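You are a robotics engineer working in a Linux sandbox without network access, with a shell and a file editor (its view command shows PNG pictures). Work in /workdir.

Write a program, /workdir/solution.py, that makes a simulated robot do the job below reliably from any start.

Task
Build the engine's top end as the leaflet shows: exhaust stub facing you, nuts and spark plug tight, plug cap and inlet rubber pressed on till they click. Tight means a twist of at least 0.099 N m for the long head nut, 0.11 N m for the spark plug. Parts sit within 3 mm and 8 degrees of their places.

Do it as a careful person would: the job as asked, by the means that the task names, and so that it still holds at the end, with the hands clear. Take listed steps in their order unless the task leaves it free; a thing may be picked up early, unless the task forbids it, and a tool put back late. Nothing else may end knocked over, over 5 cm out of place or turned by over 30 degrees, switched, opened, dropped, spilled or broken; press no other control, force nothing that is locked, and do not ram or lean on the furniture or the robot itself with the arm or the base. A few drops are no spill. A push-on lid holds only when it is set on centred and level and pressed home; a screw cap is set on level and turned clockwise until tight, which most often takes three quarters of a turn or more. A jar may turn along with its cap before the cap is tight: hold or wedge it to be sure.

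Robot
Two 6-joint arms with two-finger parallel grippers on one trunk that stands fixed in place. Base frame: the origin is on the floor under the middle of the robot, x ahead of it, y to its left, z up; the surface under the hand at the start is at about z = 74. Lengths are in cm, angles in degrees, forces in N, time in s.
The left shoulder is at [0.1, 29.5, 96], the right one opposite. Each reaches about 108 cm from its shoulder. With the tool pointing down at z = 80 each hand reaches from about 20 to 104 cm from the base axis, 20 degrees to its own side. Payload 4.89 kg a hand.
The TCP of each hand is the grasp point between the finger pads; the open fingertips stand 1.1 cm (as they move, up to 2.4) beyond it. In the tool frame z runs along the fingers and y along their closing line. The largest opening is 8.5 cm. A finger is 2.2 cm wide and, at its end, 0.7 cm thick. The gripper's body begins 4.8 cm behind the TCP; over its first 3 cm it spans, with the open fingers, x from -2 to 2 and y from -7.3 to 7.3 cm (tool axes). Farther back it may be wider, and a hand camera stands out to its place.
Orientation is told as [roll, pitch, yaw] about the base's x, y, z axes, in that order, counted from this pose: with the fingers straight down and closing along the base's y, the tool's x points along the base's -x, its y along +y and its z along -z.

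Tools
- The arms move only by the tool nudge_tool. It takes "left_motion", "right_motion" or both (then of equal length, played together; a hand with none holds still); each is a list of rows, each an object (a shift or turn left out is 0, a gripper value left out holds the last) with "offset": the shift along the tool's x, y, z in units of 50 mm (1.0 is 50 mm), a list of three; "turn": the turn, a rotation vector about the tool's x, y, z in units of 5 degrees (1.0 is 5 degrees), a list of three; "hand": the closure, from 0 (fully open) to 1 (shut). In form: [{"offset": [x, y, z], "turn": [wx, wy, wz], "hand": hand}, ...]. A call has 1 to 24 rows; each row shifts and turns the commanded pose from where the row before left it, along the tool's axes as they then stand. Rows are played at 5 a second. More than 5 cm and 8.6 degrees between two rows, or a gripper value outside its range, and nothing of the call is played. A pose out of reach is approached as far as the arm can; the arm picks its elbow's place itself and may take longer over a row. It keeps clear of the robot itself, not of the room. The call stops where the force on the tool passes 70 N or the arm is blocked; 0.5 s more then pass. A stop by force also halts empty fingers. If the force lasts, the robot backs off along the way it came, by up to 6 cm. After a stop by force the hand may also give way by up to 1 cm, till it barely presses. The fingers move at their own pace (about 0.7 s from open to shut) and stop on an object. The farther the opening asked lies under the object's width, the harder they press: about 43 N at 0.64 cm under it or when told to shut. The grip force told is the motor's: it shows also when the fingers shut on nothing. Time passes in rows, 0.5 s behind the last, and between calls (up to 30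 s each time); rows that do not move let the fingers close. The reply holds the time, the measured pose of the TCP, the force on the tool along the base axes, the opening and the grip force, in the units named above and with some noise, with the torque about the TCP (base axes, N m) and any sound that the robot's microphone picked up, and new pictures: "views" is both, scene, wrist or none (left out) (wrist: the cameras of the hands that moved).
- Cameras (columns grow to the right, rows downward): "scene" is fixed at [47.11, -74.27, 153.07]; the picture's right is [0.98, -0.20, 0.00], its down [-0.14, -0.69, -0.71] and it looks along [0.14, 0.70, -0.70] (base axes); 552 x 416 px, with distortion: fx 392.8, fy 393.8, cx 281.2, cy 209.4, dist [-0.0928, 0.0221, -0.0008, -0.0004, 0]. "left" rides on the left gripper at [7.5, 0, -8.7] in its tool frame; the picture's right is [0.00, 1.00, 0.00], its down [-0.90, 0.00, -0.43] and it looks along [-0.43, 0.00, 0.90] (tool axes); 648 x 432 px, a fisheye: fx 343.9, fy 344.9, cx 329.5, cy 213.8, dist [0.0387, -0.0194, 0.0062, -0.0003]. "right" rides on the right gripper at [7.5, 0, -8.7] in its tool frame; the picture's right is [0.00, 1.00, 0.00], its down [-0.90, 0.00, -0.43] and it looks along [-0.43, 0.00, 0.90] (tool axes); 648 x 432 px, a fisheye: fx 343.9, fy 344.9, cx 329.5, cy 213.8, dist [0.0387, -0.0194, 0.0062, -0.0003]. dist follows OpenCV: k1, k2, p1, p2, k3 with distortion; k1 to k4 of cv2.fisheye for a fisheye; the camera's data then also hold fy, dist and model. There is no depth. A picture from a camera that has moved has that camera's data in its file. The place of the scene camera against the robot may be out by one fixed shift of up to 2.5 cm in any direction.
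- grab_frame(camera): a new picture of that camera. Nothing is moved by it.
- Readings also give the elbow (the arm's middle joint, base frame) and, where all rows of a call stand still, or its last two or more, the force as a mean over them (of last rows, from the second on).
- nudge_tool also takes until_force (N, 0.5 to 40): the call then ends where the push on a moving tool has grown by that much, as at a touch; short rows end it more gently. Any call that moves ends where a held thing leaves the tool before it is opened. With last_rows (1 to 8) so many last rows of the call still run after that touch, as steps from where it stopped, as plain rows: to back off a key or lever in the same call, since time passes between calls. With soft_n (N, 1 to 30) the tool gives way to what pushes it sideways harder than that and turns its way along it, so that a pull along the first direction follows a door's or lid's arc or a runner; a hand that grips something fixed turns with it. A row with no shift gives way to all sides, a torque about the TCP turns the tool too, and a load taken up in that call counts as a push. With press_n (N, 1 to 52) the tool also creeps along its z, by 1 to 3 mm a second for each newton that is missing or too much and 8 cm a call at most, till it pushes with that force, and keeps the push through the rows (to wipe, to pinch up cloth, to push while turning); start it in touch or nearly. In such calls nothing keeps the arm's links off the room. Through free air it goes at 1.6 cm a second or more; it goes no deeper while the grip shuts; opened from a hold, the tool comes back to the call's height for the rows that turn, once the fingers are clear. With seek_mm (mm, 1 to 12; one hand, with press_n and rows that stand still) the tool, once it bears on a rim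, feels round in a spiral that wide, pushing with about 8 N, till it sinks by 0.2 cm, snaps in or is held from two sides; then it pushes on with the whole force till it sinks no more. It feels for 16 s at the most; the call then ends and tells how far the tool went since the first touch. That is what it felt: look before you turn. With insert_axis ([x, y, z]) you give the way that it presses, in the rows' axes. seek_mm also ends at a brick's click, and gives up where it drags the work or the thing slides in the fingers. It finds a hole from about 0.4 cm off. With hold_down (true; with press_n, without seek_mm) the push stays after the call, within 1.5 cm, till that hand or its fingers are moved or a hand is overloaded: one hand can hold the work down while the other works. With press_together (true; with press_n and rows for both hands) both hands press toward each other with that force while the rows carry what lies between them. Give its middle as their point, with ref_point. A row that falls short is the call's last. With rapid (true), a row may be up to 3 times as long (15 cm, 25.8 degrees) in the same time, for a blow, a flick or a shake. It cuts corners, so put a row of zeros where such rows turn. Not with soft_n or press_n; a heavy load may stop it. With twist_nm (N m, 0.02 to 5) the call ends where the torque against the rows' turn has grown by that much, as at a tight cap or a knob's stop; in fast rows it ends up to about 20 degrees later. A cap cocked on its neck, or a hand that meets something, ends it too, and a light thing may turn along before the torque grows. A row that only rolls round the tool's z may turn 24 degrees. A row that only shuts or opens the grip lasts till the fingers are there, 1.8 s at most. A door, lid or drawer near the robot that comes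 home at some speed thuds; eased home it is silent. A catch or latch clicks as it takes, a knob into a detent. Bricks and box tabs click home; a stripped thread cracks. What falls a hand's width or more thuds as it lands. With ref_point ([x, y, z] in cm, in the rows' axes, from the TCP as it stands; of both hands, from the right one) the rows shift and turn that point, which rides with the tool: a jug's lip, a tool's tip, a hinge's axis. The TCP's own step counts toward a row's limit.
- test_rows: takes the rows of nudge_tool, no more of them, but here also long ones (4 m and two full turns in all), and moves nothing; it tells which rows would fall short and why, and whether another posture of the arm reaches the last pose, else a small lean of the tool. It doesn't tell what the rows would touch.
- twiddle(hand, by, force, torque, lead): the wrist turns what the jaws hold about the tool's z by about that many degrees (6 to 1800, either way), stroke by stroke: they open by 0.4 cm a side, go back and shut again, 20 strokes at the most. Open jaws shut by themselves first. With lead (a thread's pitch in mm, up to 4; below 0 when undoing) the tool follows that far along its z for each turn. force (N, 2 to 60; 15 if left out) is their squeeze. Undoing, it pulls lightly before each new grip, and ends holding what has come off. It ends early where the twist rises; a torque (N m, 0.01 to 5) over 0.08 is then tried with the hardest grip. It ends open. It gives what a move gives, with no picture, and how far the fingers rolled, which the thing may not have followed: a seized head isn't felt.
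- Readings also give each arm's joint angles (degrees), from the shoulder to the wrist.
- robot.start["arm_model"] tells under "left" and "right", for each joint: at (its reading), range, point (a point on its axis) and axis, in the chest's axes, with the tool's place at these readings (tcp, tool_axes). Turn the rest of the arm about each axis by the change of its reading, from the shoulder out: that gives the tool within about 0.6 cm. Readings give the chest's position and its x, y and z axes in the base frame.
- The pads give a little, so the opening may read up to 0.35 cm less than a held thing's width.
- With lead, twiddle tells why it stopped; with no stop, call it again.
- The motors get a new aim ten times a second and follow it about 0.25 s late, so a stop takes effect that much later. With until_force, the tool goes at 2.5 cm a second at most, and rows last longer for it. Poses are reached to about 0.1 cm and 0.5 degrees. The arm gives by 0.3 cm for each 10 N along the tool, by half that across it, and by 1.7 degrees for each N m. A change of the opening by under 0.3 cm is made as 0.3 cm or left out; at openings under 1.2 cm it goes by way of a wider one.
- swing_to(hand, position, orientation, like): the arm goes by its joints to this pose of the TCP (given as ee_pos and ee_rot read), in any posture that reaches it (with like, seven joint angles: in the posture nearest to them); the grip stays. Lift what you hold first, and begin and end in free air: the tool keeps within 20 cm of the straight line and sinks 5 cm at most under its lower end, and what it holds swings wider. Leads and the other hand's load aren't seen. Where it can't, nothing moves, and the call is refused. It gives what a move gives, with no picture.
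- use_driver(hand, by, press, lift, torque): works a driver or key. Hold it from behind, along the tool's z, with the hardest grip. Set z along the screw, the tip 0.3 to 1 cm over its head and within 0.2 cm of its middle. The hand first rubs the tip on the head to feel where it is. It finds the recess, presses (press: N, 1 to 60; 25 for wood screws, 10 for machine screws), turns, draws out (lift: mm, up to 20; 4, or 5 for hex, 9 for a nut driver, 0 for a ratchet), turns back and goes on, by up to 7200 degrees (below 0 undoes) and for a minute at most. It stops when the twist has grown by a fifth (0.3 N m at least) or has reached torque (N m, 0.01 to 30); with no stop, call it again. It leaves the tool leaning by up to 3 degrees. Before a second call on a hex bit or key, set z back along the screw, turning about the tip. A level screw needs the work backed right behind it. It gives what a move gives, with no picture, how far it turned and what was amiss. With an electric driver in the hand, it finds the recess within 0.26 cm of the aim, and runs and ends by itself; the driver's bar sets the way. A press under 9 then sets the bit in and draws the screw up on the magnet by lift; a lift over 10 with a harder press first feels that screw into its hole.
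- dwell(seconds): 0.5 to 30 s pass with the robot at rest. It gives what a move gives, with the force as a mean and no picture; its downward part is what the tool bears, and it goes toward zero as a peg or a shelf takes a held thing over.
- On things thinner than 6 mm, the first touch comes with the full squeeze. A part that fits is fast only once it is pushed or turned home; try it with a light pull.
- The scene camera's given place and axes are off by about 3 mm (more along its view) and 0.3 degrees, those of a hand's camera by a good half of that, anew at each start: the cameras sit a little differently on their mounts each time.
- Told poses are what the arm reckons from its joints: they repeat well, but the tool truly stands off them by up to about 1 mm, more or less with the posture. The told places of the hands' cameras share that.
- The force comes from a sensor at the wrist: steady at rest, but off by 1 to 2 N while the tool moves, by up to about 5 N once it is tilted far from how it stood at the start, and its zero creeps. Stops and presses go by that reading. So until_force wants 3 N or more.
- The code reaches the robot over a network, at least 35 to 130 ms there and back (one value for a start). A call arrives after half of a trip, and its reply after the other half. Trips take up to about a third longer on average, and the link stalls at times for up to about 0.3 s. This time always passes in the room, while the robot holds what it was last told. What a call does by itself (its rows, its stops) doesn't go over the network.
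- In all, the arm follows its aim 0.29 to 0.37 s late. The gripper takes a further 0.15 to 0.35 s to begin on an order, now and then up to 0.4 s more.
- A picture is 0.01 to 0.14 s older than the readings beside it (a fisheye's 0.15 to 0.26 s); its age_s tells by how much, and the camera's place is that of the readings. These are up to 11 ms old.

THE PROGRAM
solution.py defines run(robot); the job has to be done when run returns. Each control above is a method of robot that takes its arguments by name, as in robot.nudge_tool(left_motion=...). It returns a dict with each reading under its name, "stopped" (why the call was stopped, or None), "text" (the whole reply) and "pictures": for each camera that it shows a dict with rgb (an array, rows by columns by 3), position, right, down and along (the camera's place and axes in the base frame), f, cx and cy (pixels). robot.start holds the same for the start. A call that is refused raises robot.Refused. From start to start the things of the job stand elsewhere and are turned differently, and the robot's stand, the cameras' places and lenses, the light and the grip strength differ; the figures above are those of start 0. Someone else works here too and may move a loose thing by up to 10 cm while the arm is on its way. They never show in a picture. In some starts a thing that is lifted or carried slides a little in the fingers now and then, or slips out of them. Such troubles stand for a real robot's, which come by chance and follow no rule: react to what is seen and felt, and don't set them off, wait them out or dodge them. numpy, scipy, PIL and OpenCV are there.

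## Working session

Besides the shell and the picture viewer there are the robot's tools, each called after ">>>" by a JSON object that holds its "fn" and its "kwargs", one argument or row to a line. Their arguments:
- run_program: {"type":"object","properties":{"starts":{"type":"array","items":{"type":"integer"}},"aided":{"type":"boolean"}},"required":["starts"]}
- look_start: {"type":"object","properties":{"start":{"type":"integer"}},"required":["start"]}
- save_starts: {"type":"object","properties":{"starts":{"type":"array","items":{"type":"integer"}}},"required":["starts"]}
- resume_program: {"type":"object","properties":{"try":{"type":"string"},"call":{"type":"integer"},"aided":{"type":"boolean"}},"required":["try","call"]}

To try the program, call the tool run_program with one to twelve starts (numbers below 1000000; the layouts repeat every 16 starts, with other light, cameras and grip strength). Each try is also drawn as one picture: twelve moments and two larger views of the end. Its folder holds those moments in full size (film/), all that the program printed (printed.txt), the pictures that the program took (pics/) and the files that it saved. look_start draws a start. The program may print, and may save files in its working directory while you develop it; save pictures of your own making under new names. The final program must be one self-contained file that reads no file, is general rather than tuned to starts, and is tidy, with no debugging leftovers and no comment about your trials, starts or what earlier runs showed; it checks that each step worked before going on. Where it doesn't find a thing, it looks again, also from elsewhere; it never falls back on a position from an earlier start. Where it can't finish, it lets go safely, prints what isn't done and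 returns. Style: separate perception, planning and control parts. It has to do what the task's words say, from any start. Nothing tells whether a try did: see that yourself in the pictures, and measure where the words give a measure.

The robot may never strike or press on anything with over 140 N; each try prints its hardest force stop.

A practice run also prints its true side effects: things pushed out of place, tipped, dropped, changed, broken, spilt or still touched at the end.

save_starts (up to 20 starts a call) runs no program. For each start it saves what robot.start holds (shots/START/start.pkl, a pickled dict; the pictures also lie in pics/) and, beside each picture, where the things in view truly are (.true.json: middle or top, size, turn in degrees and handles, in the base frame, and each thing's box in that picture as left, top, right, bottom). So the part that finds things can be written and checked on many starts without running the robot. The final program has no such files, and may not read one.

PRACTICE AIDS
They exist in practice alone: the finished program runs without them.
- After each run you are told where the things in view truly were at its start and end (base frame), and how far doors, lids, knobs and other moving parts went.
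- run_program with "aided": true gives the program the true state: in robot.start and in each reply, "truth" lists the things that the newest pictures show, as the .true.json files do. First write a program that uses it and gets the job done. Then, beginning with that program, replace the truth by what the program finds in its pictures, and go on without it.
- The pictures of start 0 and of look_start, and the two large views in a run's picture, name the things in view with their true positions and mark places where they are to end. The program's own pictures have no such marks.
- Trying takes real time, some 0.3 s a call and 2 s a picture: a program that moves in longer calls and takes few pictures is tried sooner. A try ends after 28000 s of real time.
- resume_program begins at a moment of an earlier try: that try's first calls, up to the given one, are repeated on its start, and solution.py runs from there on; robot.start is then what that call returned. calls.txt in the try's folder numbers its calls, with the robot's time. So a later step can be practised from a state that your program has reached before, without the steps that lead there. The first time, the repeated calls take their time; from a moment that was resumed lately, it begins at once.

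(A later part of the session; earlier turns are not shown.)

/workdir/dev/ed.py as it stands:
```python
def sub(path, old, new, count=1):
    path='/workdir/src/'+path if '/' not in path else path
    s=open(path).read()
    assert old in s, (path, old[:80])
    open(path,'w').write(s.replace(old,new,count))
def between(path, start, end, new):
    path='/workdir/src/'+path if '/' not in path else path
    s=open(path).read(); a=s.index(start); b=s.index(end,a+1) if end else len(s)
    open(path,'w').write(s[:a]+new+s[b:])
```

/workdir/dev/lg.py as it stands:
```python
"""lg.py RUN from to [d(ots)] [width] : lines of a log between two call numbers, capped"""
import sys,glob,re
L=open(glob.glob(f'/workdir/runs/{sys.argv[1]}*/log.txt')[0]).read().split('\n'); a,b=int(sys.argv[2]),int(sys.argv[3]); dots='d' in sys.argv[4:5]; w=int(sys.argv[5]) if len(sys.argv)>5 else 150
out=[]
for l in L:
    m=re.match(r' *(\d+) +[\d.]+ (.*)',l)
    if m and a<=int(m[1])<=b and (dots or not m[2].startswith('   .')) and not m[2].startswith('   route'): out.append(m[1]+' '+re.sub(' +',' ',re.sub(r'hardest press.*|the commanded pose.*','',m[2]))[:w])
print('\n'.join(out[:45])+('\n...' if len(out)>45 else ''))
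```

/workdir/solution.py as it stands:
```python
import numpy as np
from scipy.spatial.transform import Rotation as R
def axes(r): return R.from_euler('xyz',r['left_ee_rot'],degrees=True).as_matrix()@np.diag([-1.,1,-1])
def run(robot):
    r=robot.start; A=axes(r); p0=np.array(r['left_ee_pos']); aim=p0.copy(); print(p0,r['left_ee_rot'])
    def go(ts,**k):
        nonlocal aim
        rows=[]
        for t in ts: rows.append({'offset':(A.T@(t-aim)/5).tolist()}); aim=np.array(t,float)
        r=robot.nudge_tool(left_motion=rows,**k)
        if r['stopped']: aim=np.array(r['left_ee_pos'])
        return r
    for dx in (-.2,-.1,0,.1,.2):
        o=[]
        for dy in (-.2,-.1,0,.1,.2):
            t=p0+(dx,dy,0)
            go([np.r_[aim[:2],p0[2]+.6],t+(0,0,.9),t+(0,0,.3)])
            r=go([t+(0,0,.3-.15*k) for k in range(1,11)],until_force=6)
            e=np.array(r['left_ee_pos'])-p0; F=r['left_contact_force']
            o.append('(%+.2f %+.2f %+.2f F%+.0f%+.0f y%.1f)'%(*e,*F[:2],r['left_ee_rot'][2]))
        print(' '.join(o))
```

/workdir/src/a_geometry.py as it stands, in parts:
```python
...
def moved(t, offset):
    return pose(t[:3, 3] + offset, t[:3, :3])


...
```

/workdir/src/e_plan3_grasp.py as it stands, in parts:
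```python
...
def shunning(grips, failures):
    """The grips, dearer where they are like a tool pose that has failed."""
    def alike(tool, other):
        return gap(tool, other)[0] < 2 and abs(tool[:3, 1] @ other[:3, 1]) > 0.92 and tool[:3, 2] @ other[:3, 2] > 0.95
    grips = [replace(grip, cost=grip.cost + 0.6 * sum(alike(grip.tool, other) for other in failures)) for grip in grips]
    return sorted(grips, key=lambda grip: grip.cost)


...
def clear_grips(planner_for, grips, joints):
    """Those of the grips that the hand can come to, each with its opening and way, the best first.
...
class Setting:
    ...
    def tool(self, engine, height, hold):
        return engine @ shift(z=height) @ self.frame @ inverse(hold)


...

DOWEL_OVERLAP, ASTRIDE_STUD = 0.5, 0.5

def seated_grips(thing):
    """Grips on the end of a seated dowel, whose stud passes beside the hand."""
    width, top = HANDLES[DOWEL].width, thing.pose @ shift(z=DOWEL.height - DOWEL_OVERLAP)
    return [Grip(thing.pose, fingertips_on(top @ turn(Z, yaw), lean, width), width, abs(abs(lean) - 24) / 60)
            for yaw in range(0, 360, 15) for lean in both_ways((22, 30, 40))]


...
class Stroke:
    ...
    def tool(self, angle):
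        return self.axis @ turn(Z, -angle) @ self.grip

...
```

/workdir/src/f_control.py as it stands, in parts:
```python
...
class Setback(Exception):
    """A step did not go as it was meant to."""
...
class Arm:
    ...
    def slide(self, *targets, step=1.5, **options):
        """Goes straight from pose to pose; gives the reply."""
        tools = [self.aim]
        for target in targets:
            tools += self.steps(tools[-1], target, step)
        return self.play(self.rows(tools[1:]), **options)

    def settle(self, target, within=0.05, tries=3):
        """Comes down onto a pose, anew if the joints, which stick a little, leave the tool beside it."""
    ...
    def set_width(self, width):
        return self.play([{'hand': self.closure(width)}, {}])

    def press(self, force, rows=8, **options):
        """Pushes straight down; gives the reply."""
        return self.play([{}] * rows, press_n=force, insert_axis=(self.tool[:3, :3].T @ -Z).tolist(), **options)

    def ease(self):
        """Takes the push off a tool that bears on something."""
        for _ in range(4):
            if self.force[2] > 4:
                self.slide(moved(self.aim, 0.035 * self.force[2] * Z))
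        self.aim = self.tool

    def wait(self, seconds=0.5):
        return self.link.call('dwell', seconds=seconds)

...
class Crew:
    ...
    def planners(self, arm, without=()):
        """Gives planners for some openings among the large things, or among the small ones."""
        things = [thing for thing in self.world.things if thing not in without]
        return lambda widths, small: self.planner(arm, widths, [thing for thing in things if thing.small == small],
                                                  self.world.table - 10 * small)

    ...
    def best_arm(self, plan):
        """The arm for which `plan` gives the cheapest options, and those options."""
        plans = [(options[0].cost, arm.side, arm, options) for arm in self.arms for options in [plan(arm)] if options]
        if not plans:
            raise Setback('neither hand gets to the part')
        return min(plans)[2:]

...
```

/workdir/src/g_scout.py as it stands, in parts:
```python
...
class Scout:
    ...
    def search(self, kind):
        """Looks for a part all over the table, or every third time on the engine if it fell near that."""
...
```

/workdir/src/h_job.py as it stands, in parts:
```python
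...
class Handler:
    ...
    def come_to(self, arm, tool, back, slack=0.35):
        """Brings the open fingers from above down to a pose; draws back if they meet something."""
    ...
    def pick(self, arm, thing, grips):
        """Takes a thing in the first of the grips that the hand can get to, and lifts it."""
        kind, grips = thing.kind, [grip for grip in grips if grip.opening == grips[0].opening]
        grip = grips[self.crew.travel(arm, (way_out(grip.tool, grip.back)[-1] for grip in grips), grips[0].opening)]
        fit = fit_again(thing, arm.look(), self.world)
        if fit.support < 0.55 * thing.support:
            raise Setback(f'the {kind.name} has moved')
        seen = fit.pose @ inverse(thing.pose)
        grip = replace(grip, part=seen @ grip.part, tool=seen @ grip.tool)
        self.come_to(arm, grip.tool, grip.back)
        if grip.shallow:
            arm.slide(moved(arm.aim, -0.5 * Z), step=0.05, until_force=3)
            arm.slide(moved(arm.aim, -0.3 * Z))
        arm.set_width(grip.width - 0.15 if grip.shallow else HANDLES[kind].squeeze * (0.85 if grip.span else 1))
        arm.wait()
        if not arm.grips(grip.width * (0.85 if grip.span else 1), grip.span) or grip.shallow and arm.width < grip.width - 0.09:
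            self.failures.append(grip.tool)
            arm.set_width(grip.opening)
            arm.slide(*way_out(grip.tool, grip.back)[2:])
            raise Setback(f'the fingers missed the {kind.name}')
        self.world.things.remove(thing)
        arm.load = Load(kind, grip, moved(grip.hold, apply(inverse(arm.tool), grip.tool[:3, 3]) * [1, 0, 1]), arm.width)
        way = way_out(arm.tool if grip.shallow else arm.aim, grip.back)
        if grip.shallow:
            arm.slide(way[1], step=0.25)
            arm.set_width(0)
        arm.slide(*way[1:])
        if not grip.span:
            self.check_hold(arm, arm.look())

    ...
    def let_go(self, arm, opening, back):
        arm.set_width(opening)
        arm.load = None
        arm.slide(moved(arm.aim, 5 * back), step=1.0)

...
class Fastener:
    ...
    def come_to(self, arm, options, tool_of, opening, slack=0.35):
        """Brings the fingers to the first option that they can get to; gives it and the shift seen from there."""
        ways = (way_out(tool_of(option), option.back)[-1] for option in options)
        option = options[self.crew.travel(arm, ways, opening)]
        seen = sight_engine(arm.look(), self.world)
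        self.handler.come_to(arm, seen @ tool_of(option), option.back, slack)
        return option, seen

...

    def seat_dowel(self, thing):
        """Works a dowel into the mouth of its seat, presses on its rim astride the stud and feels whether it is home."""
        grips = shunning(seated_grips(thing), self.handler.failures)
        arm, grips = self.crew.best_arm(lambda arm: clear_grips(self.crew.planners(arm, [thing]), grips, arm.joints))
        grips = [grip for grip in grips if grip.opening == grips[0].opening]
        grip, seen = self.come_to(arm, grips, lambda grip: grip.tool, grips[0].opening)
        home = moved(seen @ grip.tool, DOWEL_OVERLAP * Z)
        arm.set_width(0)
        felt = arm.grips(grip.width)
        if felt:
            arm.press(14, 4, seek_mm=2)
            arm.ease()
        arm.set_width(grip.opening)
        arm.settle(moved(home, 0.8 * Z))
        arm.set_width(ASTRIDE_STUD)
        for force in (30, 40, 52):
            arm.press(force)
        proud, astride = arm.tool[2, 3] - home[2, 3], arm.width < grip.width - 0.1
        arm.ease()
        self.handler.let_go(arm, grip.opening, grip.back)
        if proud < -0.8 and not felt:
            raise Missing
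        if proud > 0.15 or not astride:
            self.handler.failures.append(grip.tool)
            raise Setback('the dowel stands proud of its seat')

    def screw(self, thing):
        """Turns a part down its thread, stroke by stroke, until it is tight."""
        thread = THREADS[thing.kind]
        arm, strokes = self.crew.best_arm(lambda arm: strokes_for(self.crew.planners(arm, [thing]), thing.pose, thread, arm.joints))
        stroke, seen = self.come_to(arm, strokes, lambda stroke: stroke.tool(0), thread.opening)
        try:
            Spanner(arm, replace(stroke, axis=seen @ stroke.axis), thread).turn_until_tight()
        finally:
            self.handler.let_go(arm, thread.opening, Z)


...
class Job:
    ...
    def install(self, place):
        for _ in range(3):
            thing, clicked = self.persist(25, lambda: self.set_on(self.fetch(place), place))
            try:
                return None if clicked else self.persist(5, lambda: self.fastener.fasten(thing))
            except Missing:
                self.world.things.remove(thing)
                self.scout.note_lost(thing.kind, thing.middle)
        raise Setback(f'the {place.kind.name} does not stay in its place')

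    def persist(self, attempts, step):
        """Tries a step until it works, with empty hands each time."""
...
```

```bash
cd /workdir && cat > dev/dow.py <<'E'
import sys,glob,re
for pre in sys.argv[1:]:
  for d in sorted(glob.glob(f'/workdir/runs/{pre}*')):
    try: L=open(d+'/log.txt').read().split('\n')
    except: continue
    on=False
    for l in L:
        if '-- seat_dowel' in l: on=True; o=[]; z0=None
        elif on and ('done seat' in l or 'SETBACK' in l): on=False; print(d.split('/')[-1][2:].replace('start',''),' '.join(o),'OK' if 'done' in l else l[-25:])
        elif on:
            m=re.search(r"\. (\w) +(\d+) (\{.*\})? *\[ *([-\d.]+) +([-\d.]+) +([-\d.]+) *\] w ([\d.]+) g ([\d.]+) F \[ *([-\d.]+) +([-\d.]+) +([-\d.]+)",l)
            if not m: continue
            opt=m[3] or ''; z=float(m[6])
            if 'until' in opt: z0=z; o=[m[1]]
            elif z0 and 'seek' in opt: o.append('seek%+.2f'%(z-z0))
            elif z0 and 'press' in opt: o.append('P%s:%+.2f w%s F%.0f'%(re.search(r'\d+',opt)[0],z-z0-.5,m[7],float(m[11])))
            elif z0 and float(m[7])<1: o.append('g%s w%s'%(m[8][:2],m[7]))
E
python3 dev/dow.py 034
```

```text
4_32 r seek-0.36 g19 w0.76 P30:+0.82 w0.76 F29 P40:+0.12 w0.76 F40 P52:+0.10 w0.76 F53 OK
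4_32 r seek-0.48 g19 w0.76 P30:+0.79 w0.76 F30 P40:-0.04 w0.76 F40 P52:-0.09 w0.8 F52 OK
4_33 r seek-0.17 g20 w0.76 P30:+0.69 w0.76 F31 P40:-0.05 w0.76 F40 P52:-0.06 w0.76 F51 OK
4_33 r seek-0.12 g21 w0.76 P30:+0.81 w0.76 F29 P40:-0.02 w0.8 F39 P52:-0.06 w0.84 F52 OK
4_34 r seek-0.27 g18 w0.77 P30:+0.84 w0.77 F30 P40:-0.01 w0.77 F39 P52:-0.02 w0.77 F52 OK
4_34 r seek-0.38 g18 w0.77 P30:+0.79 w0.77 F31 P40:-0.07 w0.77 F36 P52:-0.09 w0.83 F51 OK
4_35 r seek-0.15 g21 w0.75 P30:+0.82 w0.75 F29 P40:-0.01 w0.75 F41 P52:-0.03 w0.81 F53 OK
4_35 r seek-0.29 g22 w0.75 P30:+0.85 w0.75 F30 P40:-0.05 w0.81 F38 P52:-0.06 w0.81 F51 OK
4_36 r seek-0.10 g21 w0.75 P30:+0.81 w0.75 F28 P40:-0.14 w0.83 F40 P52:-0.17 w0.88 F52 OK
4_36 r seek-0.45 g20 w0.75 P30:+0.71 w0.75 F29 P40:-0.03 w0.81 F40 P52:-0.05 w0.81 F53 OK
4_37 r seek-0.23 g20 w0.76 P30:+0.73 w0.76 F29 P40:+0.44 w0.76 F38 P52:-0.15 w0.88 F52 OK
4_37 r seek-0.13 g20 w0.76 P30:+0.75 w0.76 F31 P40:-0.69 w1.04 F36 P52:-0.97 w1.16 F50  stands proud of its seat
4_37 r seek-0.13 g20 w0.76 P30:+0.86 w0.76 F30 P40:-0.49 w1.08 F23 P52:-0.94 w1.12 F53  stands proud of its seat
4_37 r mething on their way down
4_37 r seek-0.07 g19 w0.76 P30:+0.83 w0.76 F30 P40:-0.60 w1.12 F23 P52:-0.99 w1.12 F51  stands proud of its seat
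4_37 r mething on their way down
4_38 r seek-0.18 g21 w0.77 P30:+0.83 w0.77 F31 P40:+0.51 w0.77 F37 P52:+0.02 w0.84 F51 OK
4_38 r seek-0.09 g22 w0.77 P30:+0.80 w0.77 F31 P40:-0.02 w0.8 F29 P52:-0.04 w0.8 F51 OK
4_40 r seek-0.08 g21 w0.75 P30:+0.80 w0.75 F28 P40:+0.44 w0.75 F37 P52:-0.02 w0.81 F52 OK
4_40 r seek-0.34 g31 w0.75 P30:+0.74 w0.75 F30 P40:+0.74 w0.75 F41 P52:-1.01 w1.11 F29  stands proud of its seat
4_40 r seek-0.09 g21 w0.75 P30:+0.74 w0.75 F30 P40:-0.93 w1.11 F-1 P52:-0.94 w1.11 F52  stands proud of its seat
4_40 r seek+0.00 g30 w0.75 P30:+0.79 w0.75 F31 P40:+0.79 w0.75 F40 P52:-0.06 w0.87 F42 OK
4_41 r seek-0.16 g19 w0.74 P30:+0.71 w0.74 F30 P40:+0.60 w0.74 F40 P52:-0.14 w0.74 F53 OK
4_41 r seek-0.50 g19 w0.74 P30:+0.75 w0.74 F30 P40:+0.43 w0.74 F38 P52:-0.14 w0.82 F51 OK
4_43 r seek-0.08 g21 w0.76 P30:+0.80 w0.76 F31 P40:+0.00 w0.84 F33 P52:-0.05 w0.87 F53 OK
4_43 r seek-0.18 g21 w0.76 P30:+0.76 w0.76 F28 P40:+0.56 w0.76 F38 P52:-0.02 w0.8 F53 OK
4_44 r seek-0.43 g21 w0.76 P30:+0.77 w0.76 F31 P40:+0.04 w0.85 F40 P52:+0.02 w0.85 F53 OK
4_44 r seek-0.01 g21 w0.76 P30:+0.78 w0.76 F29 P40:-0.10 w0.85 F38 P52:-0.16 w0.87 F51 OK
4_45 r seek-0.09 g37 w0.75 P30:+0.74 w0.75 F30 P40:+0.74 w0.75 F40 P52:+0.74 w0.75 F52  stands proud of its seat
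4_45 l seek-0.02 g21 w0.75 P30:+0.83 w0.75 F31 P40:+0.82 w0.75 F39 P52:+0.02 w0.8 F51 OK
4_45 r seek-0.31 g21 w0.75 P30:+0.77 w0.75 F31 P40:+0.67 w0.75 F40 P52:-0.10 w0.88 F52 OK
```

```bash
cd /workdir && cat > dev/x42.py <<'E'
import numpy as np
from scipy.spatial.transform import Rotation as R
S='right'
def axes(r): return R.from_euler('xyz',r[S+'_ee_rot'],degrees=True).as_matrix()@np.diag([-1.,1,-1])
def cl(w): return float(np.interp(w, [0, 0.83, 1.73, 2.52, 4.25, 6.44, 8.53], [1, 0.9, 0.8, 0.7, 0.5, 0.25, 0]))
def run(robot):
    r=robot.start; A=axes(r); p0=np.array(r[S+'_ee_pos']); aim=p0.copy(); print(p0,r[S+'_ee_rot'])
    def play(rows,**k):
        nonlocal aim
        r=robot.nudge_tool(**{S+'_motion':rows},**k)
        if r['stopped'] or 'press_n' in k: aim=np.array(r[S+'_ee_pos'])
        return r
    def go(ts,**k):
        nonlocal aim
        rows=[]
        for t in ts: rows.append({'offset':(A.T@(t-aim)/5).tolist()}); aim=np.array(t,float)
        return play(rows,**k)
    def sh(r): 
        e=np.array(r[S+'_ee_pos'])-p0; return '(%+.2f %+.2f|%+.2f w%.2f g%.0f F%.0f)'%(e[0],e[1],e[2]+.8,r[S+'_width'],r[S+'_grasp_force'],r[S+'_contact_force'][2])
    for w in (0.95,0.85,0.76,0.68):
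        o=[sh(play([{'hand':cl(w)},{}]))]
        o.append(sh(go([p0+(0,0,-.1*k) for k in range(1,15)],until_force=4)))
        for f in (12,20,30,40,52):
            r=play([{}]*6,press_n=f,insert_axis=(A.T@[0,0,-1]).tolist()); o.append(sh(r))
            if r[S+'_width']>1.08: break
        print(w,' '.join(o))
        go([aim+(0,0,.035*r[S+'_contact_force'][2])]); r=play([{'hand':cl(2.5)},{}]); aim=np.array(r[S+'_ee_pos'])
        r=go([p0+(0,0,.5),p0+(0,0,.4),p0]); aim=np.array(r[S+'_ee_pos']); r=go([p0+(0,0,.4),p0])
E
cp dev/x42.py solution.py
```

```text
(no output)
```

>>> {"fn": "resume_program", "kwargs": {
  "try": "034_start37",
  "call": 181,
  "aided": true
}}

```text
start 37: the program ran to its end; ended at 446 s after 34 calls; force stops 0; side effects: none; picture: runs/037_start37/film.png
truly, at the start (base frame, cm): green base gasket middle [90.6, 22.8, 75.8], turned -88.0 degrees; copper head gasket middle [90.0, 36.8, 75.8], turned -88.0 degrees; cylinder barrel middle [70.2, 22.2, 77.4], turned -164.0 degrees; cylinder head middle [71.3, 39.0, 75.3], turned -116.0 degrees; dowel sleeve middle [66.4, 0.7, 74.8], turned 141.0 degrees; dowel sleeve middle [62.7, -29.2, 74.8], turned -41.0 degrees; head washer middle [76.0, -22.0, 75.8], turned -90.0 degrees; head washer middle [76.0, -27.5, 75.8], turned -90.0 degrees; head washer middle [76.0, -33.0, 75.8], turned -90.0 degrees; head washer middle [76.0, -38.5, 75.8], turned -90.0 degrees; long head nut middle [78.5, -2.0, 75.4], turned -178.0 degrees; long head nut middle [71.5, -34.3, 75.5], turned 79.0 degrees; long head nut middle [73.0, -4.0, 74.6], turned 120.0 degrees; long head nut middle [95.6, -18.7, 74.6], turned 21.0 degrees; spark plug middle [89.2, -38.0, 75.9], turned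 -150.0 degrees; red plug cap middle [65.1, -13.9, 75.0], turned -49.0 degrees
truly, at the end (base frame, cm): green base gasket middle [90.6, 22.8, 75.8], turned -88.0 degrees; copper head gasket middle [90.0, 36.8, 75.8], turned -88.0 degrees; cylinder barrel middle [70.2, 22.2, 77.4], turned -164.0 degrees; cylinder head middle [71.3, 39.0, 75.3], turned -116.0 degrees; dowel sleeve middle [81.6, 5.9, 88.1], turned 7.0 degrees; dowel sleeve middle [87.4, 0.1, 88.1], turned 149.0 degrees; head washer middle [76.0, -22.0, 75.8], turned -90.0 degrees; head washer middle [76.0, -27.5, 75.8], turned -90.0 degrees; head washer middle [76.0, -33.0, 75.8], turned -90.0 degrees; head washer middle [76.0, -38.5, 75.8], turned -90.0 degrees; long head nut middle [78.5, -2.0, 75.4], turned -178.0 degrees; long head nut middle [71.5, -34.3, 75.5], turned 79.0 degrees; long head nut middle [73.0, -4.0, 74.6], turned 120.0 degrees; long head nut middle [95.6, -18.7, 74.6], turned 21.0 degrees; spark plug middle [89.2, -38.0, 75.9], turned -150.0 degrees; red plug cap middle [65.1, -13.9, 75.0], turned -49.0 degrees
[87.63 -0.88 92.1 ] [0.0, 40.1, -75.3]
0.95 (+0.01 +0.00|+0.79 w0.96 g0 F-1) (+0.04 -0.03|+0.14 w1.00 g1 F-1) (+0.02 -0.04|-0.69 w1.20 g19 F9)
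0.85 (+0.03 +0.00|+0.78 w0.84 g0 F-2) (+0.02 -0.10|+0.20 w0.88 g2 F-0) (+0.09 -0.21|-0.16 w1.08 g19 F11) (+0.04 -0.18|-0.96 w1.20 g19 F9)
0.76 (+0.00 -0.04|+0.82 w0.84 g1 F-2) (+0.01 +0.03|+0.10 w0.84 g0 F-1) (+0.03 -0.21|-0.25 w0.92 g32 F11) (+0.03 -0.12|-0.95 w1.20 g15 F-1)
0.68 (+0.00 +0.01|+0.82 w0.76 g3 F-1) (+0.01 +0.01|+0.82 w0.76 g4 F-0) (+0.04 -0.03|+0.06 w0.76 g4 F8) (+0.08 -0.27|-0.35 w0.96 g20 F20) (+0.07 -0.34|-0.40 w0.96 g20 F29) (+0.17 -0.62|-0.68 w1.04 g22 F39) (+0.22 -0.78|-0.98 w1.16 g20 F51)
```

```bash
cd /workdir && for r in 022 023 024 025 026 027 028; do for d in runs/${r}_*; do echo "## $d"; head -c 1100 $d/printed.txt | cut -c1-200; done; done 2>/dev/null | head -70
```

```text
## runs/022_start36
start [69.62  6.97 96.41] w 2.52 F [ 1.1  0.4 -0.2] [([71.6, 5.9, 88.6], {'size': [1.2, 1.2, 1.6], 'yaw': 83.0, 'tilt': 2, 'foot_top_z': [87.8, 89.4]})]
down [71.18  6.12 90.98] w 2.52 F [1.1 0.5 0.5] [([71.6, 5.9, 88.6], {'size': [1.2, 1.2, 1.6], 'yaw': 83.0, 'tilt': 2, 'foot_top_z': [87.8, 89.4]})]
shut [71.19  6.13 91.02] w 1.12 F [0.6 0.1 1.1] [([71.6, 5.9, 88.6], {'size': [1.2, 1.2, 1.6], 'yaw': 83.0, 'tilt': 2, 'foot_top_z': [87.8, 89.4]})]
p8 [71.18  6.14 91.01] w 1.12 F [ 0.1 -0.6  8.1] [([71.6, 5.9, 88.6], {'size': [1.2, 1.2, 1.6], 'yaw': 83.0, 'tilt': 2, 'foot_top_z': [87.8, 89.4]})]
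p15 [71.17  6.15 91.  ] w 1.12 F [-0.9 -1.3 15.3] [([71.6, 5.9, 88.6], {'size': [1.2, 1.2, 1.6], 'yaw': 83.0, 'tilt': 3, 'foot_top_z': [87.7, 89.4]})]
p22 [71.15  6.15 90.76] w 1.12 F [-2.  -2.5 20.4] [([71.6, 5.9, 88.6], {'size': [1.2, 1.2, 1.6], 'yaw': 83.0, 'tilt': 4, 'foot_top_z': [87.7, 89.4]})]
the right tool went since the first touch: [0.01, 0.02, -0.17]
seek [71.15  6.17 90.56] w 1.12 F [-1.1 -3.   7.8] [([71.6, 5.9, 88.4], {'size': [1.2, 1.2, 1.6], 'yaw': 82.0, 'tilt': 3, 'foot_top_z'
## runs/023_start36
start [69.74  6.9  93.91] w 2.52 g 0.1 F [ 1.1  0.4 -0.2] [([71.6, 5.9, 88.6], 2, [87.8, 89.4])]
lean 21.999999999999996 stud [71.57  5.92 87.3 ]
down [71.56  5.95 89.81] w 2.21 g 0.1 F [0.7 0.7 0.5] [([71.6, 5.9, 88.6], 2, [87.8, 89.4])]
narrow [71.56  5.95 89.8 ] w 0.83 g 0.0 F [1.1 0.7 0.6] [([71.6, 5.9, 88.6], 2, [87.8, 89.4])]
stopped in row 9 (right hand): TOUCH
touch [71.55  5.98 89.35] w 0.83 g 0.5 F [0.2 0.3 0.4] [([71.6, 5.9, 88.6], 2, [87.8, 89.4])]
p8 [71.54  5.98 89.29] w 0.91 g 1.0 F [-0.8 -0.8  7.7] [([71.6, 5.9, 88.6], 3, [87.7, 89.4])]
p15 [71.54  6.01 89.26] w 0.91 g 2.1 F [-3.1 -0.7 14.9] [([71.6, 5.9, 88.6], 4, [87.7, 89.4])]
p25 [71.54  6.01 89.24] w 0.91 g 3.3 F [-4.8 -2.2 26.1] [([71.6, 5.9, 88.6], 4, [87.7, 89.4])]
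p35 [71.52  6.01 89.22] w 0.91 g 3.5 F [-6.1 -3.3 34.8] [([71.6, 5.9, 88.6], 4, [87.7, 89.4])]
lift [71.47  6.01 89.24] w 0.91 g 2.1 F [-3.   0.   8.2] [([71.6, 5.9, 88.6], 4, [87.7, 89.4])]
stopped in row 4 (right hand): TOUCH
touch [71.53  5.99 89.31] w 0.88 g 0.6 F [-1.2  0.5  2.3] [([71.6, 5.9, 88.6], 4, [87.7, 89.4])]
the right tool went since 
## runs/024_start36
set_width(0,)  [71.64  5.87 88.4 ] w 1.12 F [1.3 0.5 1. ] [([71.6, 5.9, 88.6], 2)]
press(14, 4) the right tool went since the first touch: [-0.02, -0.01, -0.35] [71.62  5.88 88.05] w 1.12 F [-1.9 -5.1  8.9] [([71.6, 5.9, 88.2], 0)]
ease()  [71.63  5.88 88.04] w 1.12 F [-1.3 -2.6  2.9] [([71.6, 5.9, 88.2], 0)]
set_width(2.52,)  [71.61  5.89 88.08] w 2.52 F [1.1 0.6 0.6] [([71.6, 5.9, 88.2], 0)]
set_width(0.88,)  [71.59  5.87 89.74] w 0.83 F [0.8 1.  0.7] [([71.6, 5.9, 88.2], 0)]
press(20,)  [71.62  5.92 87.92] w 1.12 F [-0.6 -1.9 18. ] [([71.6, 5.9, 88.1], 0)]
press(40,)  [71.62  5.91 87.9 ] w 1.12 F [-3.2 -5.1 39.3] [([71.6, 5.9, 88.1], 0)]
ease()  [71.62  5.92 87.91] w 1.12 F [1.4 0.  3.4] [([71.6, 5.9, 88.1], 1)]
set_width(2.52,)  [71.57  5.93 87.91] w 2.55 F [ 0.3 -0.1  2.7] [([71.6, 5.9, 88.1], 1)]
end [71.62  5.83 92.83] w 2.55 F [1.1 1.  0.6] [([71.6, 5.9, 88.1], 1)]
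## runs/025_start36
set_width(0,)  [71.66  5.9  88.4 ] w 1.12 F [1.1 0.3 0.7] [([71.6, 5.9, 88.6], 2)]
press(14, 4) the right tool went since the first touch: [-0.05, -0.03, -0.11] | stopped in row 4 (right hand): it sank and bears again, or is held from two sides;  [71.62  5.86 88.32] w 1.12 F [0.9 0.
ease()  [71.62  5.86 88.32] w 1.12 F [0.4 0.7 0.4] [([71.6, 5.9, 88.5], 2)]
set_width(2.52,)  [71.62  5.84 88.44] w 2.52 F [1.2 0.4 0.2] [([71.6, 5.9, 88.5], 2)]
set_width(0.5,)  [71.62  5.87 89.78] w 0.75 F [0.9 0.5 0.4] [([71.6, 5.9, 88.5], 2)]
press(20,)  [71.63  5.88 89.77] w 0.75 F [-0.8 -1.8 19.4] [([71.6, 5.9, 88.5], 2)]
press(35,)  [71.52  5.93 88.86] w 0.81 F [-4.6 -2.2 24.2] [([71.6, 5.9, 88.1], 0)]
press(50,)  [71.47  5.96 88.81] w 0.81 F [-9.7 -5.1 51.7] [([71.6, 5.9, 88.1], 0)]
ease()  [71.44  5.97 88.83] w 0.81 F [-3.3  1.6  2.2] [([71.6, 5.9, 88.1], 0)]
set_width(2.52,)  [71.43  5.99 88.85] w 2.52 F [1.4 0.1 0.5] [([71.6, 5.9, 88.1], 0)]
end [71.64  5.84 93.66] w 2.55 F [1.3 0.7 0.4] [([71.6, 5.9, 88.1], 0)]
## runs/026_start36
copper seen [70.51 59.54 74.13] 0.9404186795491143 [[70.5, 59.5, 74.1]]
  grips 16 True
   the fingers missed the copper gasket
copper seen [69.2  59.24 74.12] 0.71658615136876 [[69.2, 59.3, 74.1]]
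  grips 16 True
   the fingers missed the copper gasket
Traceback (most recent call last):
  File "solution.py", line 2295, in run
    thing = job.scout.close_up(arm, thing)
  File "solution.py", line 1823, in close_up
    raise Setback(f'the {thing.kind.name} is not where it seemed to be')
<run_path>.Setback: the washer is not where it seemed to be

Traceback (most recent call last):
  File "solution.py", line 2295, in run
    thing = job.scout.close_up(arm, thing)
  File "solution.py", line 1823, in close_up
    raise Setback(f'the {thing.kind.name} is not where it seemed to be')
<run_path>.Setback: the green gasket is not where it seemed to be

## runs/027_start36
Traceback (most recent call last):
```

```bash
cd /workdir && python3 - <<'E'
exec(open('dev/ed.py').read())
between('h_job.py','    def seat_dowel(self','    def screw(self','''    def seat_dowel(self, thing):
        """Works a dowel into the mouth of its seat, presses on its rim astride the stud and feels whether it is home."""
        def straddle(width):
            arm.ease()
            arm.set_width(grip.opening)
            arm.settle(moved(home, 0.8 * Z))
            arm.set_width(width)
        grips = shunning(seated_grips(thing), self.handler.failures)
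        arm, grips = self.crew.best_arm(lambda arm: clear_grips(self.crew.planners(arm, [thing]), grips, arm.joints))
        grips = [grip for grip in grips if grip.opening == grips[0].opening]
        grip, seen = self.come_to(arm, grips, lambda grip: grip.tool, grips[0].opening)
        home = moved(seen @ grip.tool, DOWEL_OVERLAP * Z)
        arm.set_width(0)
        felt = arm.grips(grip.width)
        if felt:
            arm.press(14, 4, seek_mm=2)
        straddle(ON_STUD)
        for force in (30, 40, 52):
            arm.press(force)
        straddle(CLEAR_OF_STUD)
        touched = arm.slide(moved(home, -0.6 * Z), step=0.1, until_force=4)['stopped']
        proud = arm.tool[2, 3] - home[2, 3]
        self.handler.let_go(arm, grip.opening, grip.back)
        if not felt and not touched:
            raise Missing
        if proud > 0.3:
            self.handler.failures.append(grip.tool)
            raise Setback('the dowel stands proud of its seat')

''')
sub('e_plan3_grasp.py','DOWEL_OVERLAP, ASTRIDE_STUD = 0.5, 0.5','''DOWEL_OVERLAP = 0.5                 # how far the fingertips reach down a seated dowel
ON_STUD, CLEAR_OF_STUD = 0.5, 0.95  # openings at which they bear on its rim''')
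sub('e_plan3_grasp.py','width, abs(abs(lean) - 24) / 60)','width, (abs(lean) - 22) / 12)')
sub('h_job.py','self.persist(5, lambda','self.persist(8, lambda')
E
for s in 32 36 37; do echo "== $s"; grep -B8 "missed the inlet" runs/034_start$s*/log.txt | sed 's/  */ /g' | cut -c1-140 | head -9;  grep -A14 "missed the inlet" runs/034_start$s*/log.txt | grep "detect\|pick" | sed 's/  */ /g' | cut -c1-140 | head -3; done
```

```text
== 32
 36 85.8 detect inlet rubber v[11, 12]: [ 62.59 -16.17 75.5 ] c0.62 s0.80 z1.00
 36 85.8 plan right cost 0.06 lean 0 open 5.0 direct True
 36 85.8 -- pick [ 62.59 -16.17 75.5 ] z1.00
 37 95.0 . r 8 [ 62.64 -16.17 83.38] w 4.9 g 0.0 F [-0.2 0.9 -0.2] Tz 0.0 
 39 96.1 again v13 s0.79/0.80 d[ 0.02 0.02 -0. ]
 41 99.6 . r 7 {'until_force': 5} [ 62.64 -16.14 77.54] w 4.9 g 0.1 F [-1.1 0.3 -0.5] Tz 0.01 
 42 101.1 . r 2 [ 62.64 -16.14 77.55] w 3.12 g 0.0 F [-1. 0.2 -0.4] Tz 0.01 
 44 103.6 . r 2 [ 62.63 -16.14 77.54] w 4.9 g 0.1 F [-1. 0.2 -0.4] Tz 0.01 
 45 105.3 SETBACK the fingers missed the inlet rubber
 51 118.2 detect inlet rubber v[14, 15]: [ 67.51 -19.02 75.5 ] c0.50 s0.75 z1.00; [43.92 -6.68 75.8 ] c0.36 s0.49 z-0.00; [56.78 -8.47 75.8 
 57 136.9 detect inlet rubber v[16, 17]: [ 67.49 -19.02 75.48] c0.53 s0.79 z1.00
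 57 136.9 -- pick [ 67.49 -19.02 75.48] z1.00
== 36
 36 86.1 detect inlet rubber v[11, 12]: [ 94.06 -19.22 75.48] c0.57 s0.78 z1.00
 36 86.1 plan right cost 0.16 lean 15 open 5.0 direct True
 36 86.1 -- pick [ 94.06 -19.22 75.48] z1.00
 37 92.9 . r 10 [ 93.24 -20.71 83.35] w 4.91 g 0.1 F [0.2 0.1 0.1] Tz -0.02 
 39 94.0 again v13 s0.74/0.78 d[0. 0.02 0. ]
 41 97.6 . r 7 {'until_force': 5} [ 93.84 -19.58 77.72] w 4.91 g 0.1 F [0.3 0.2 0.6] Tz -0.01 
 42 99.3 . r 2 [ 93.84 -19.59 77.79] w 3.07 g 6.6 F [0.3 0.1 2. ] Tz -0.01 
 44 101.9 . r 2 [ 93.84 -19.59 77.79] w 4.91 g 0.1 F [ 0.4 -0.2 0.4] Tz 0.0 
 45 103.8 SETBACK the fingers missed the inlet rubber
 51 114.4 detect inlet rubber v[14, 15]: [ 94.06 -19.21 75.46] c0.61 s0.79 z1.00
 51 114.4 -- pick [ 94.06 -19.21 75.46] z1.00
== 37
 36 90.2 detect inlet rubber v[11, 12]: [101.27 -38.88 75.48] c0.58 s0.83 z1.00
 36 90.2 plan right cost 0.24 lean 15 open 5.0 direct True
 36 90.2 -- pick [101.27 -38.88 75.48] z1.00
 37 98.2 . r 13 [ 99.65 -39.26 83.39] w 4.92 g 0.1 F [ 0.7 -0.2 0.1] Tz 0.02 
 39 99.5 again v13 s0.78/0.83 d[ 0.05 -0. 0. ]
 41 103.0 . r 7 {'until_force': 5} [100.9 -38.98 77.76] w 4.92 g 0.1 F [1.1 0.2 0.7] Tz 0.02 
 42 105.2 . r 2 [100.89 -39. 77.7 ] w 3.28 g 2.4 F [ 0.9 -0.2 1.1] Tz 0.05 stopped in row 2 (right hand): the held thing left the tool; the 
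 44 108.0 . r 2 [100.89 -39. 77.7 ] w 4.96 g 0.1 F [1.4 0. 0.5] Tz 0.04 
 45 109.9 SETBACK the fingers missed the inlet rubber
 51 121.3 detect inlet rubber v[14, 15]: [101.33 -38.88 75.45] c0.67 s0.78 z1.00
 51 121.3 -- pick [101.33 -38.88 75.45] z1.00
```

```bash
cd /workdir && python3 - <<'E'
exec(open('dev/ed.py').read())
sub('h_job.py','''        arm.set_width(grip.width - 0.15 if grip.shallow else HANDLES[kind].squeeze * (0.85 if grip.span else 1))
        arm.wait()
        if not arm.grips(grip.width * (0.85 if grip.span else 1), grip.span) or grip.shallow and arm.width < grip.width - 0.09:
''','''        squeeze, least = np.multiply((HANDLES[kind].squeeze, HANDLES[kind].squeeze or grip.width), 0.85 if grip.span else 1)
        arm.set_width(grip.width - 0.15 if grip.shallow else squeeze)
        arm.wait()
        if not arm.grips(least, grip.span or grip.width) or grip.shallow and arm.width < grip.width - 0.09:
''')
E
for s in 33 45; do echo "== $s"; grep -n "====\|SETBACK\|-- screw\|done screw\|tightened True\|lowered\|aimed" runs/034_start$s*/log.txt | sed 's/  */ /g' | cut -d: -f2- | cut -c1-100 | awk '/head nut/{p=1} p' | head -42; done
```

```text
== 33
 491 981.4 ==== head nut (-2.9, 2.9)
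 504 1010.2 SETBACK the fingers met something on their way down
 520 1045.7 SETBACK the fingers met something on their way down
 537 1077.7 SETBACK the fingers met something on their way down
 549 1128.7 SETBACK the fingers met something on their way down
 567 1159.0 aimed lean 40 err [-0.05 -0. -0.01]
 568 1161.2 lowered [-0. 0.04 23.1 ]
 570 1164.2 -- screw
 597 1265.7 tightened True
 599 1268.9 done screw None
 599 1268.9 ==== head nut (2.9, -2.9)
 623 1315.9 aimed lean 59 err [ 0.01 0. -0.04]
 624 1317.8 lowered [ 0.02 0.02 23.14]
 626 1320.8 -- screw
 886 1688.1 SETBACK the thread does not take hold
 888 1690.9 -- screw
 911 1727.1 tightened True
 913 1730.1 done screw None
 913 1730.1 ==== head nut (2.9, 2.9)
 937 1777.6 aimed lean 59 err [-0.01 -0. 0.06]
 938 1779.6 lowered [-0.02 0.03 23.23]
 940 1782.8 -- screw
 970 1886.8 tightened True
 972 1890.0 done screw None
 972 1890.0 ==== head nut (-2.9, -2.9)
1034 2080.2 aimed lean 59 err [-0.02 0.02 0.05]
1035 2082.5 lowered [ 0.06 -0. 23.27]
1037 2085.7 -- screw
1060 2181.9 tightened True
1062 2184.9 done screw None
1062 2184.9 ==== spark plug (0.0, 0.0)
1085 2235.0 aimed lean 60 err [0. 0.04 0.07]
1086 2237.3 lowered [ 0.02 -0.03 22.88]
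1088 2240.9 -- screw
1115 2325.1 tightened True
1117 2328.3 done screw None
1117 2328.3 ==== plug cap (0.0, 0.0)
1140 2379.7 aimed lean 60 err [-0.02 -0.02 0.07]
1144 2386.3 lowered [ 0.03 -0.01 25.2 ]
== 45
 462 1094.7 ==== head nut (-2.9, 2.9)
 506 1201.7 aimed lean 59 err [0.03 0.02 0.02]
 507 1203.7 lowered [ 0.02 -0.1 23.33]
 509 1206.9 -- screw
 535 1310.5 tightened True
 537 1314.0 done screw None
 537 1314.0 ==== head nut (2.9, -2.9)
 563 1371.0 aimed lean 59 err [-0. -0. 0.02]
 564 1373.4 lowered [-0.03 -0.03 23.23]
 566 1376.8 -- screw
 698 1672.2 tightened True
 700 1676.6 done screw None
 700 1676.6 ==== head nut (2.9, 2.9)
 721 1727.7 aimed lean 50 err [ 0.04 -0.01 0.04]
 722 1730.2 lowered [ 0. -0. 23.2]
 724 1733.6 -- screw
 932 2098.7 tightened True
 934 2101.9 done screw None
 934 2101.9 ==== head nut (-2.9, -2.9)
 960 2155.3 aimed lean 69 err [ 0. 0.03 -0.03]
 961 2157.5 lowered [-0.03 -0.02 23.11]
 963 2161.1 -- screw
1018 2466.0 SETBACK the thread does not take hold
1020 2469.0 -- screw
1062 2585.3 tightened True
1064 2589.1 done screw None
1064 2589.1 ==== spark plug (0.0, 0.0)
1086 2637.1 aimed lean 69 err [ 0.01 -0.04 0.01]
1088 2641.1 lowered [-0. 0.03 22.81]
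1090 2644.5 -- screw
1216 2873.9 tightened True
1218 2877.3 done screw None
1218 2877.3 ==== plug cap (0.0, 0.0)
1240 2932.4 aimed lean 59 err [-0.02 -0. -0.04]
1244 2939.6 lowered [ 0.03 -0.01 25.17]
```

```bash
cd /workdir && f() { python3 dev/lg.py $1 $2 $3 d 175 | sed 's/stopped in row/SR/; s/(right hand)://; s/(left hand)://; s/the torque against the.*turn/TW/' ; }; f 034_start33 626 662 | cut -c1-140 | head -40; echo; f 034_start45 963 985 | cut -c1-140 | head -24
```

```text
626 -- screw
628  . r 14 [ 82.33 -0.62 106.63] w 2.36 g 0.1 F [0.1 2.2 0.4] Tz -0.01 
630 engine v105 d[ 0.02 -0.07] at [79.49 2.9 ]
632  . r 7 {'until_force': 5} [ 82.39 -0.77 100.82] w 2.36 g 0.0 F [0. 2.4 0.2] Tz -0.03 
633  . r 2 [ 82.42 -0.75 100.95] w 1.48 g 42.2 F [0.6 2.1 0.3] Tz -0.01 
634  . r 16 {'twist_nm': 0.1} [ 81.6 -0.13 100.9 ] w 1.48 g 41.7 F [0.2 0.2 0.3] Tz 0.0 SR 11  the torque grew by the amount asked; 
635  . r 11 [ 82.31 -0.67 100.95] w 2.36 g 0.1 F [ 0.1 1.6 -0.1] Tz -0.03 
637  . r 24 {'twist_nm': 0.1} [ 81.66 0.17 100.79] w 1.29 g 42.0 F [-2. -0.2 0. ] Tz 0.02 SR 14  the torque grew by the amount asked; 
638  . r 13 [ 82.34 -0.67 100.82] w 2.39 g 0.0 F [ 0.5 2.3 -0.5] Tz 0.0 
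639 twist -0.030 w2.39
640  . r 2 [ 82.4 -0.77 100.92] w 1.48 g 41.7 F [2.5 0.9 1. ] Tz -0.04 
641 twist -0.031 w1.48
642 twist -0.023 w1.48
643 twist -0.025 w1.48
644 twist -0.015 w1.48
645 twist -0.038 w1.48
646 twist -0.066 w1.48
647 twist -0.001 w1.48
648 twist -0.040 w1.48
649 twist -0.059 w1.48
650 twist -0.042 w1.48
651 twist -0.035 w1.48
652 twist -0.045 w1.48
653 twist -0.032 w1.48
654 twist -0.055 w1.48
655 twist -0.058 w1.33
655 tightened False
656  . r 9 [ 82.36 -0.74 100.91] w 2.39 g 0.0 F [0.6 2.2 0.2] Tz -0.01 
658  . r 24 {'twist_nm': 0.1} [ 81.61 0.27 100.86] w 1.29 g 41.3 F [-1.6 -0.3 -0.3] Tz -0.05 SR 15  the torque grew by the amount asked; 
659  . r 14 [ 82.31 -0.58 100.85] w 2.39 g 0.0 F [0.9 1.4 0.4] Tz 0.02 
660 twist -0.006 w2.39
661  . r 2 [ 82.41 -0.78 100.87] w 1.29 g 41.8 F [-0.3 1.7 0.4] Tz 0.0 
662 twist -0.008 w1.29

963 -- screw
965  . r 14 [ 81.57 -0.63 106.7 ] w 2.35 g 0.1 F [-0.3 -0.1 0. ] Tz 0.0 
967 engine v101 d[-0.05 -0.06] at [84.45 3.01]
969  . r 7 {'until_force': 5} [ 81.52 -0.69 100.87] w 2.35 g 0.0 F [ 0.2 0.4 -0.3] Tz 0.04 
970  . r 2 [ 81.55 -0.69 100.88] w 1.48 g 43.3 F [1. 0.2 0.8] Tz 0.0 
971  . r 16 {'twist_nm': 0.1} [ 80.81 0.59 100.82] w 1.48 g 43.9 F [-1.9 2.6 0.2] Tz -0.02 
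972  . r 16 [ 81.53 -0.66 100.86] w 2.48 g 0.0 F [-0.3 0.4 -0.8] Tz -0.01 
974  . r 24 {'twist_nm': 0.1} [ 80.96 -0.23 101. ] w 2.48 g 0.1 F [ 0.3 -0.3 -1. ] Tz 0.03 
975  . r 24 {'twist_nm': 0.1} [ 80.89 0.55 100.97] w 1.48 g 43.7 F [-6.9 -0.2 -0.6] Tz -0.02 
976  . r 16 {'twist_nm': 0.1} [ 81.59 -0.58 101.07] w 2.48 g 0.1 F [ 0. 0.8 -1.2] Tz 0.02 
977  . r 24 {'twist_nm': 0.1} [ 81.12 -0.16 101.19] w 2.48 g 0.0 F [-0.5 1.6 -0.6] Tz -0.09 
978  . r 24 {'twist_nm': 0.1} [ 80.94 0.49 101.22] w 1.48 g 44.1 F [-3.4 -2. -0.2] Tz 0.01 
979  . r 16 {'twist_nm': 0.1} [ 81.72 -0.54 101.33] w 2.45 g 0.1 F [-0.5 1.1 -0.6] Tz -0.03 
980  . r 24 {'twist_nm': 0.1} [ 81.17 -0.08 101.45] w 2.45 g 0.1 F [-0.7 0.5 0.5] Tz -0.03 
981  . r 24 {'twist_nm': 0.1} [ 80.95 0.51 101.39] w 1.27 g 44.0 F [-8.2 -4. 0.3] Tz 0.0 
982  . r 16 {'twist_nm': 0.1} [ 81.82 -0.47 101.63] w 2.4 g 0.0 F [-0.5 0.3 -0.6] Tz -0.01 
983  . r 24 {'twist_nm': 0.1} [ 81.29 -0.02 101.71] w 2.4 g 0.0 F [-0.2 0.7 -0.5] Tz -0.03 
984  . r 24 {'twist_nm': 0.1} [ 81.05 0.47 101.69] w 1.32 g 43.7 F [-6.8 -5.5 -0.3] Tz -0.06 
985  . r 16 {'twist_nm': 0.1} [ 81.96 -0.41 101.83] w 2.48 g 0.0 F [-0.3 0.7 -0.7] Tz -0.01 
```

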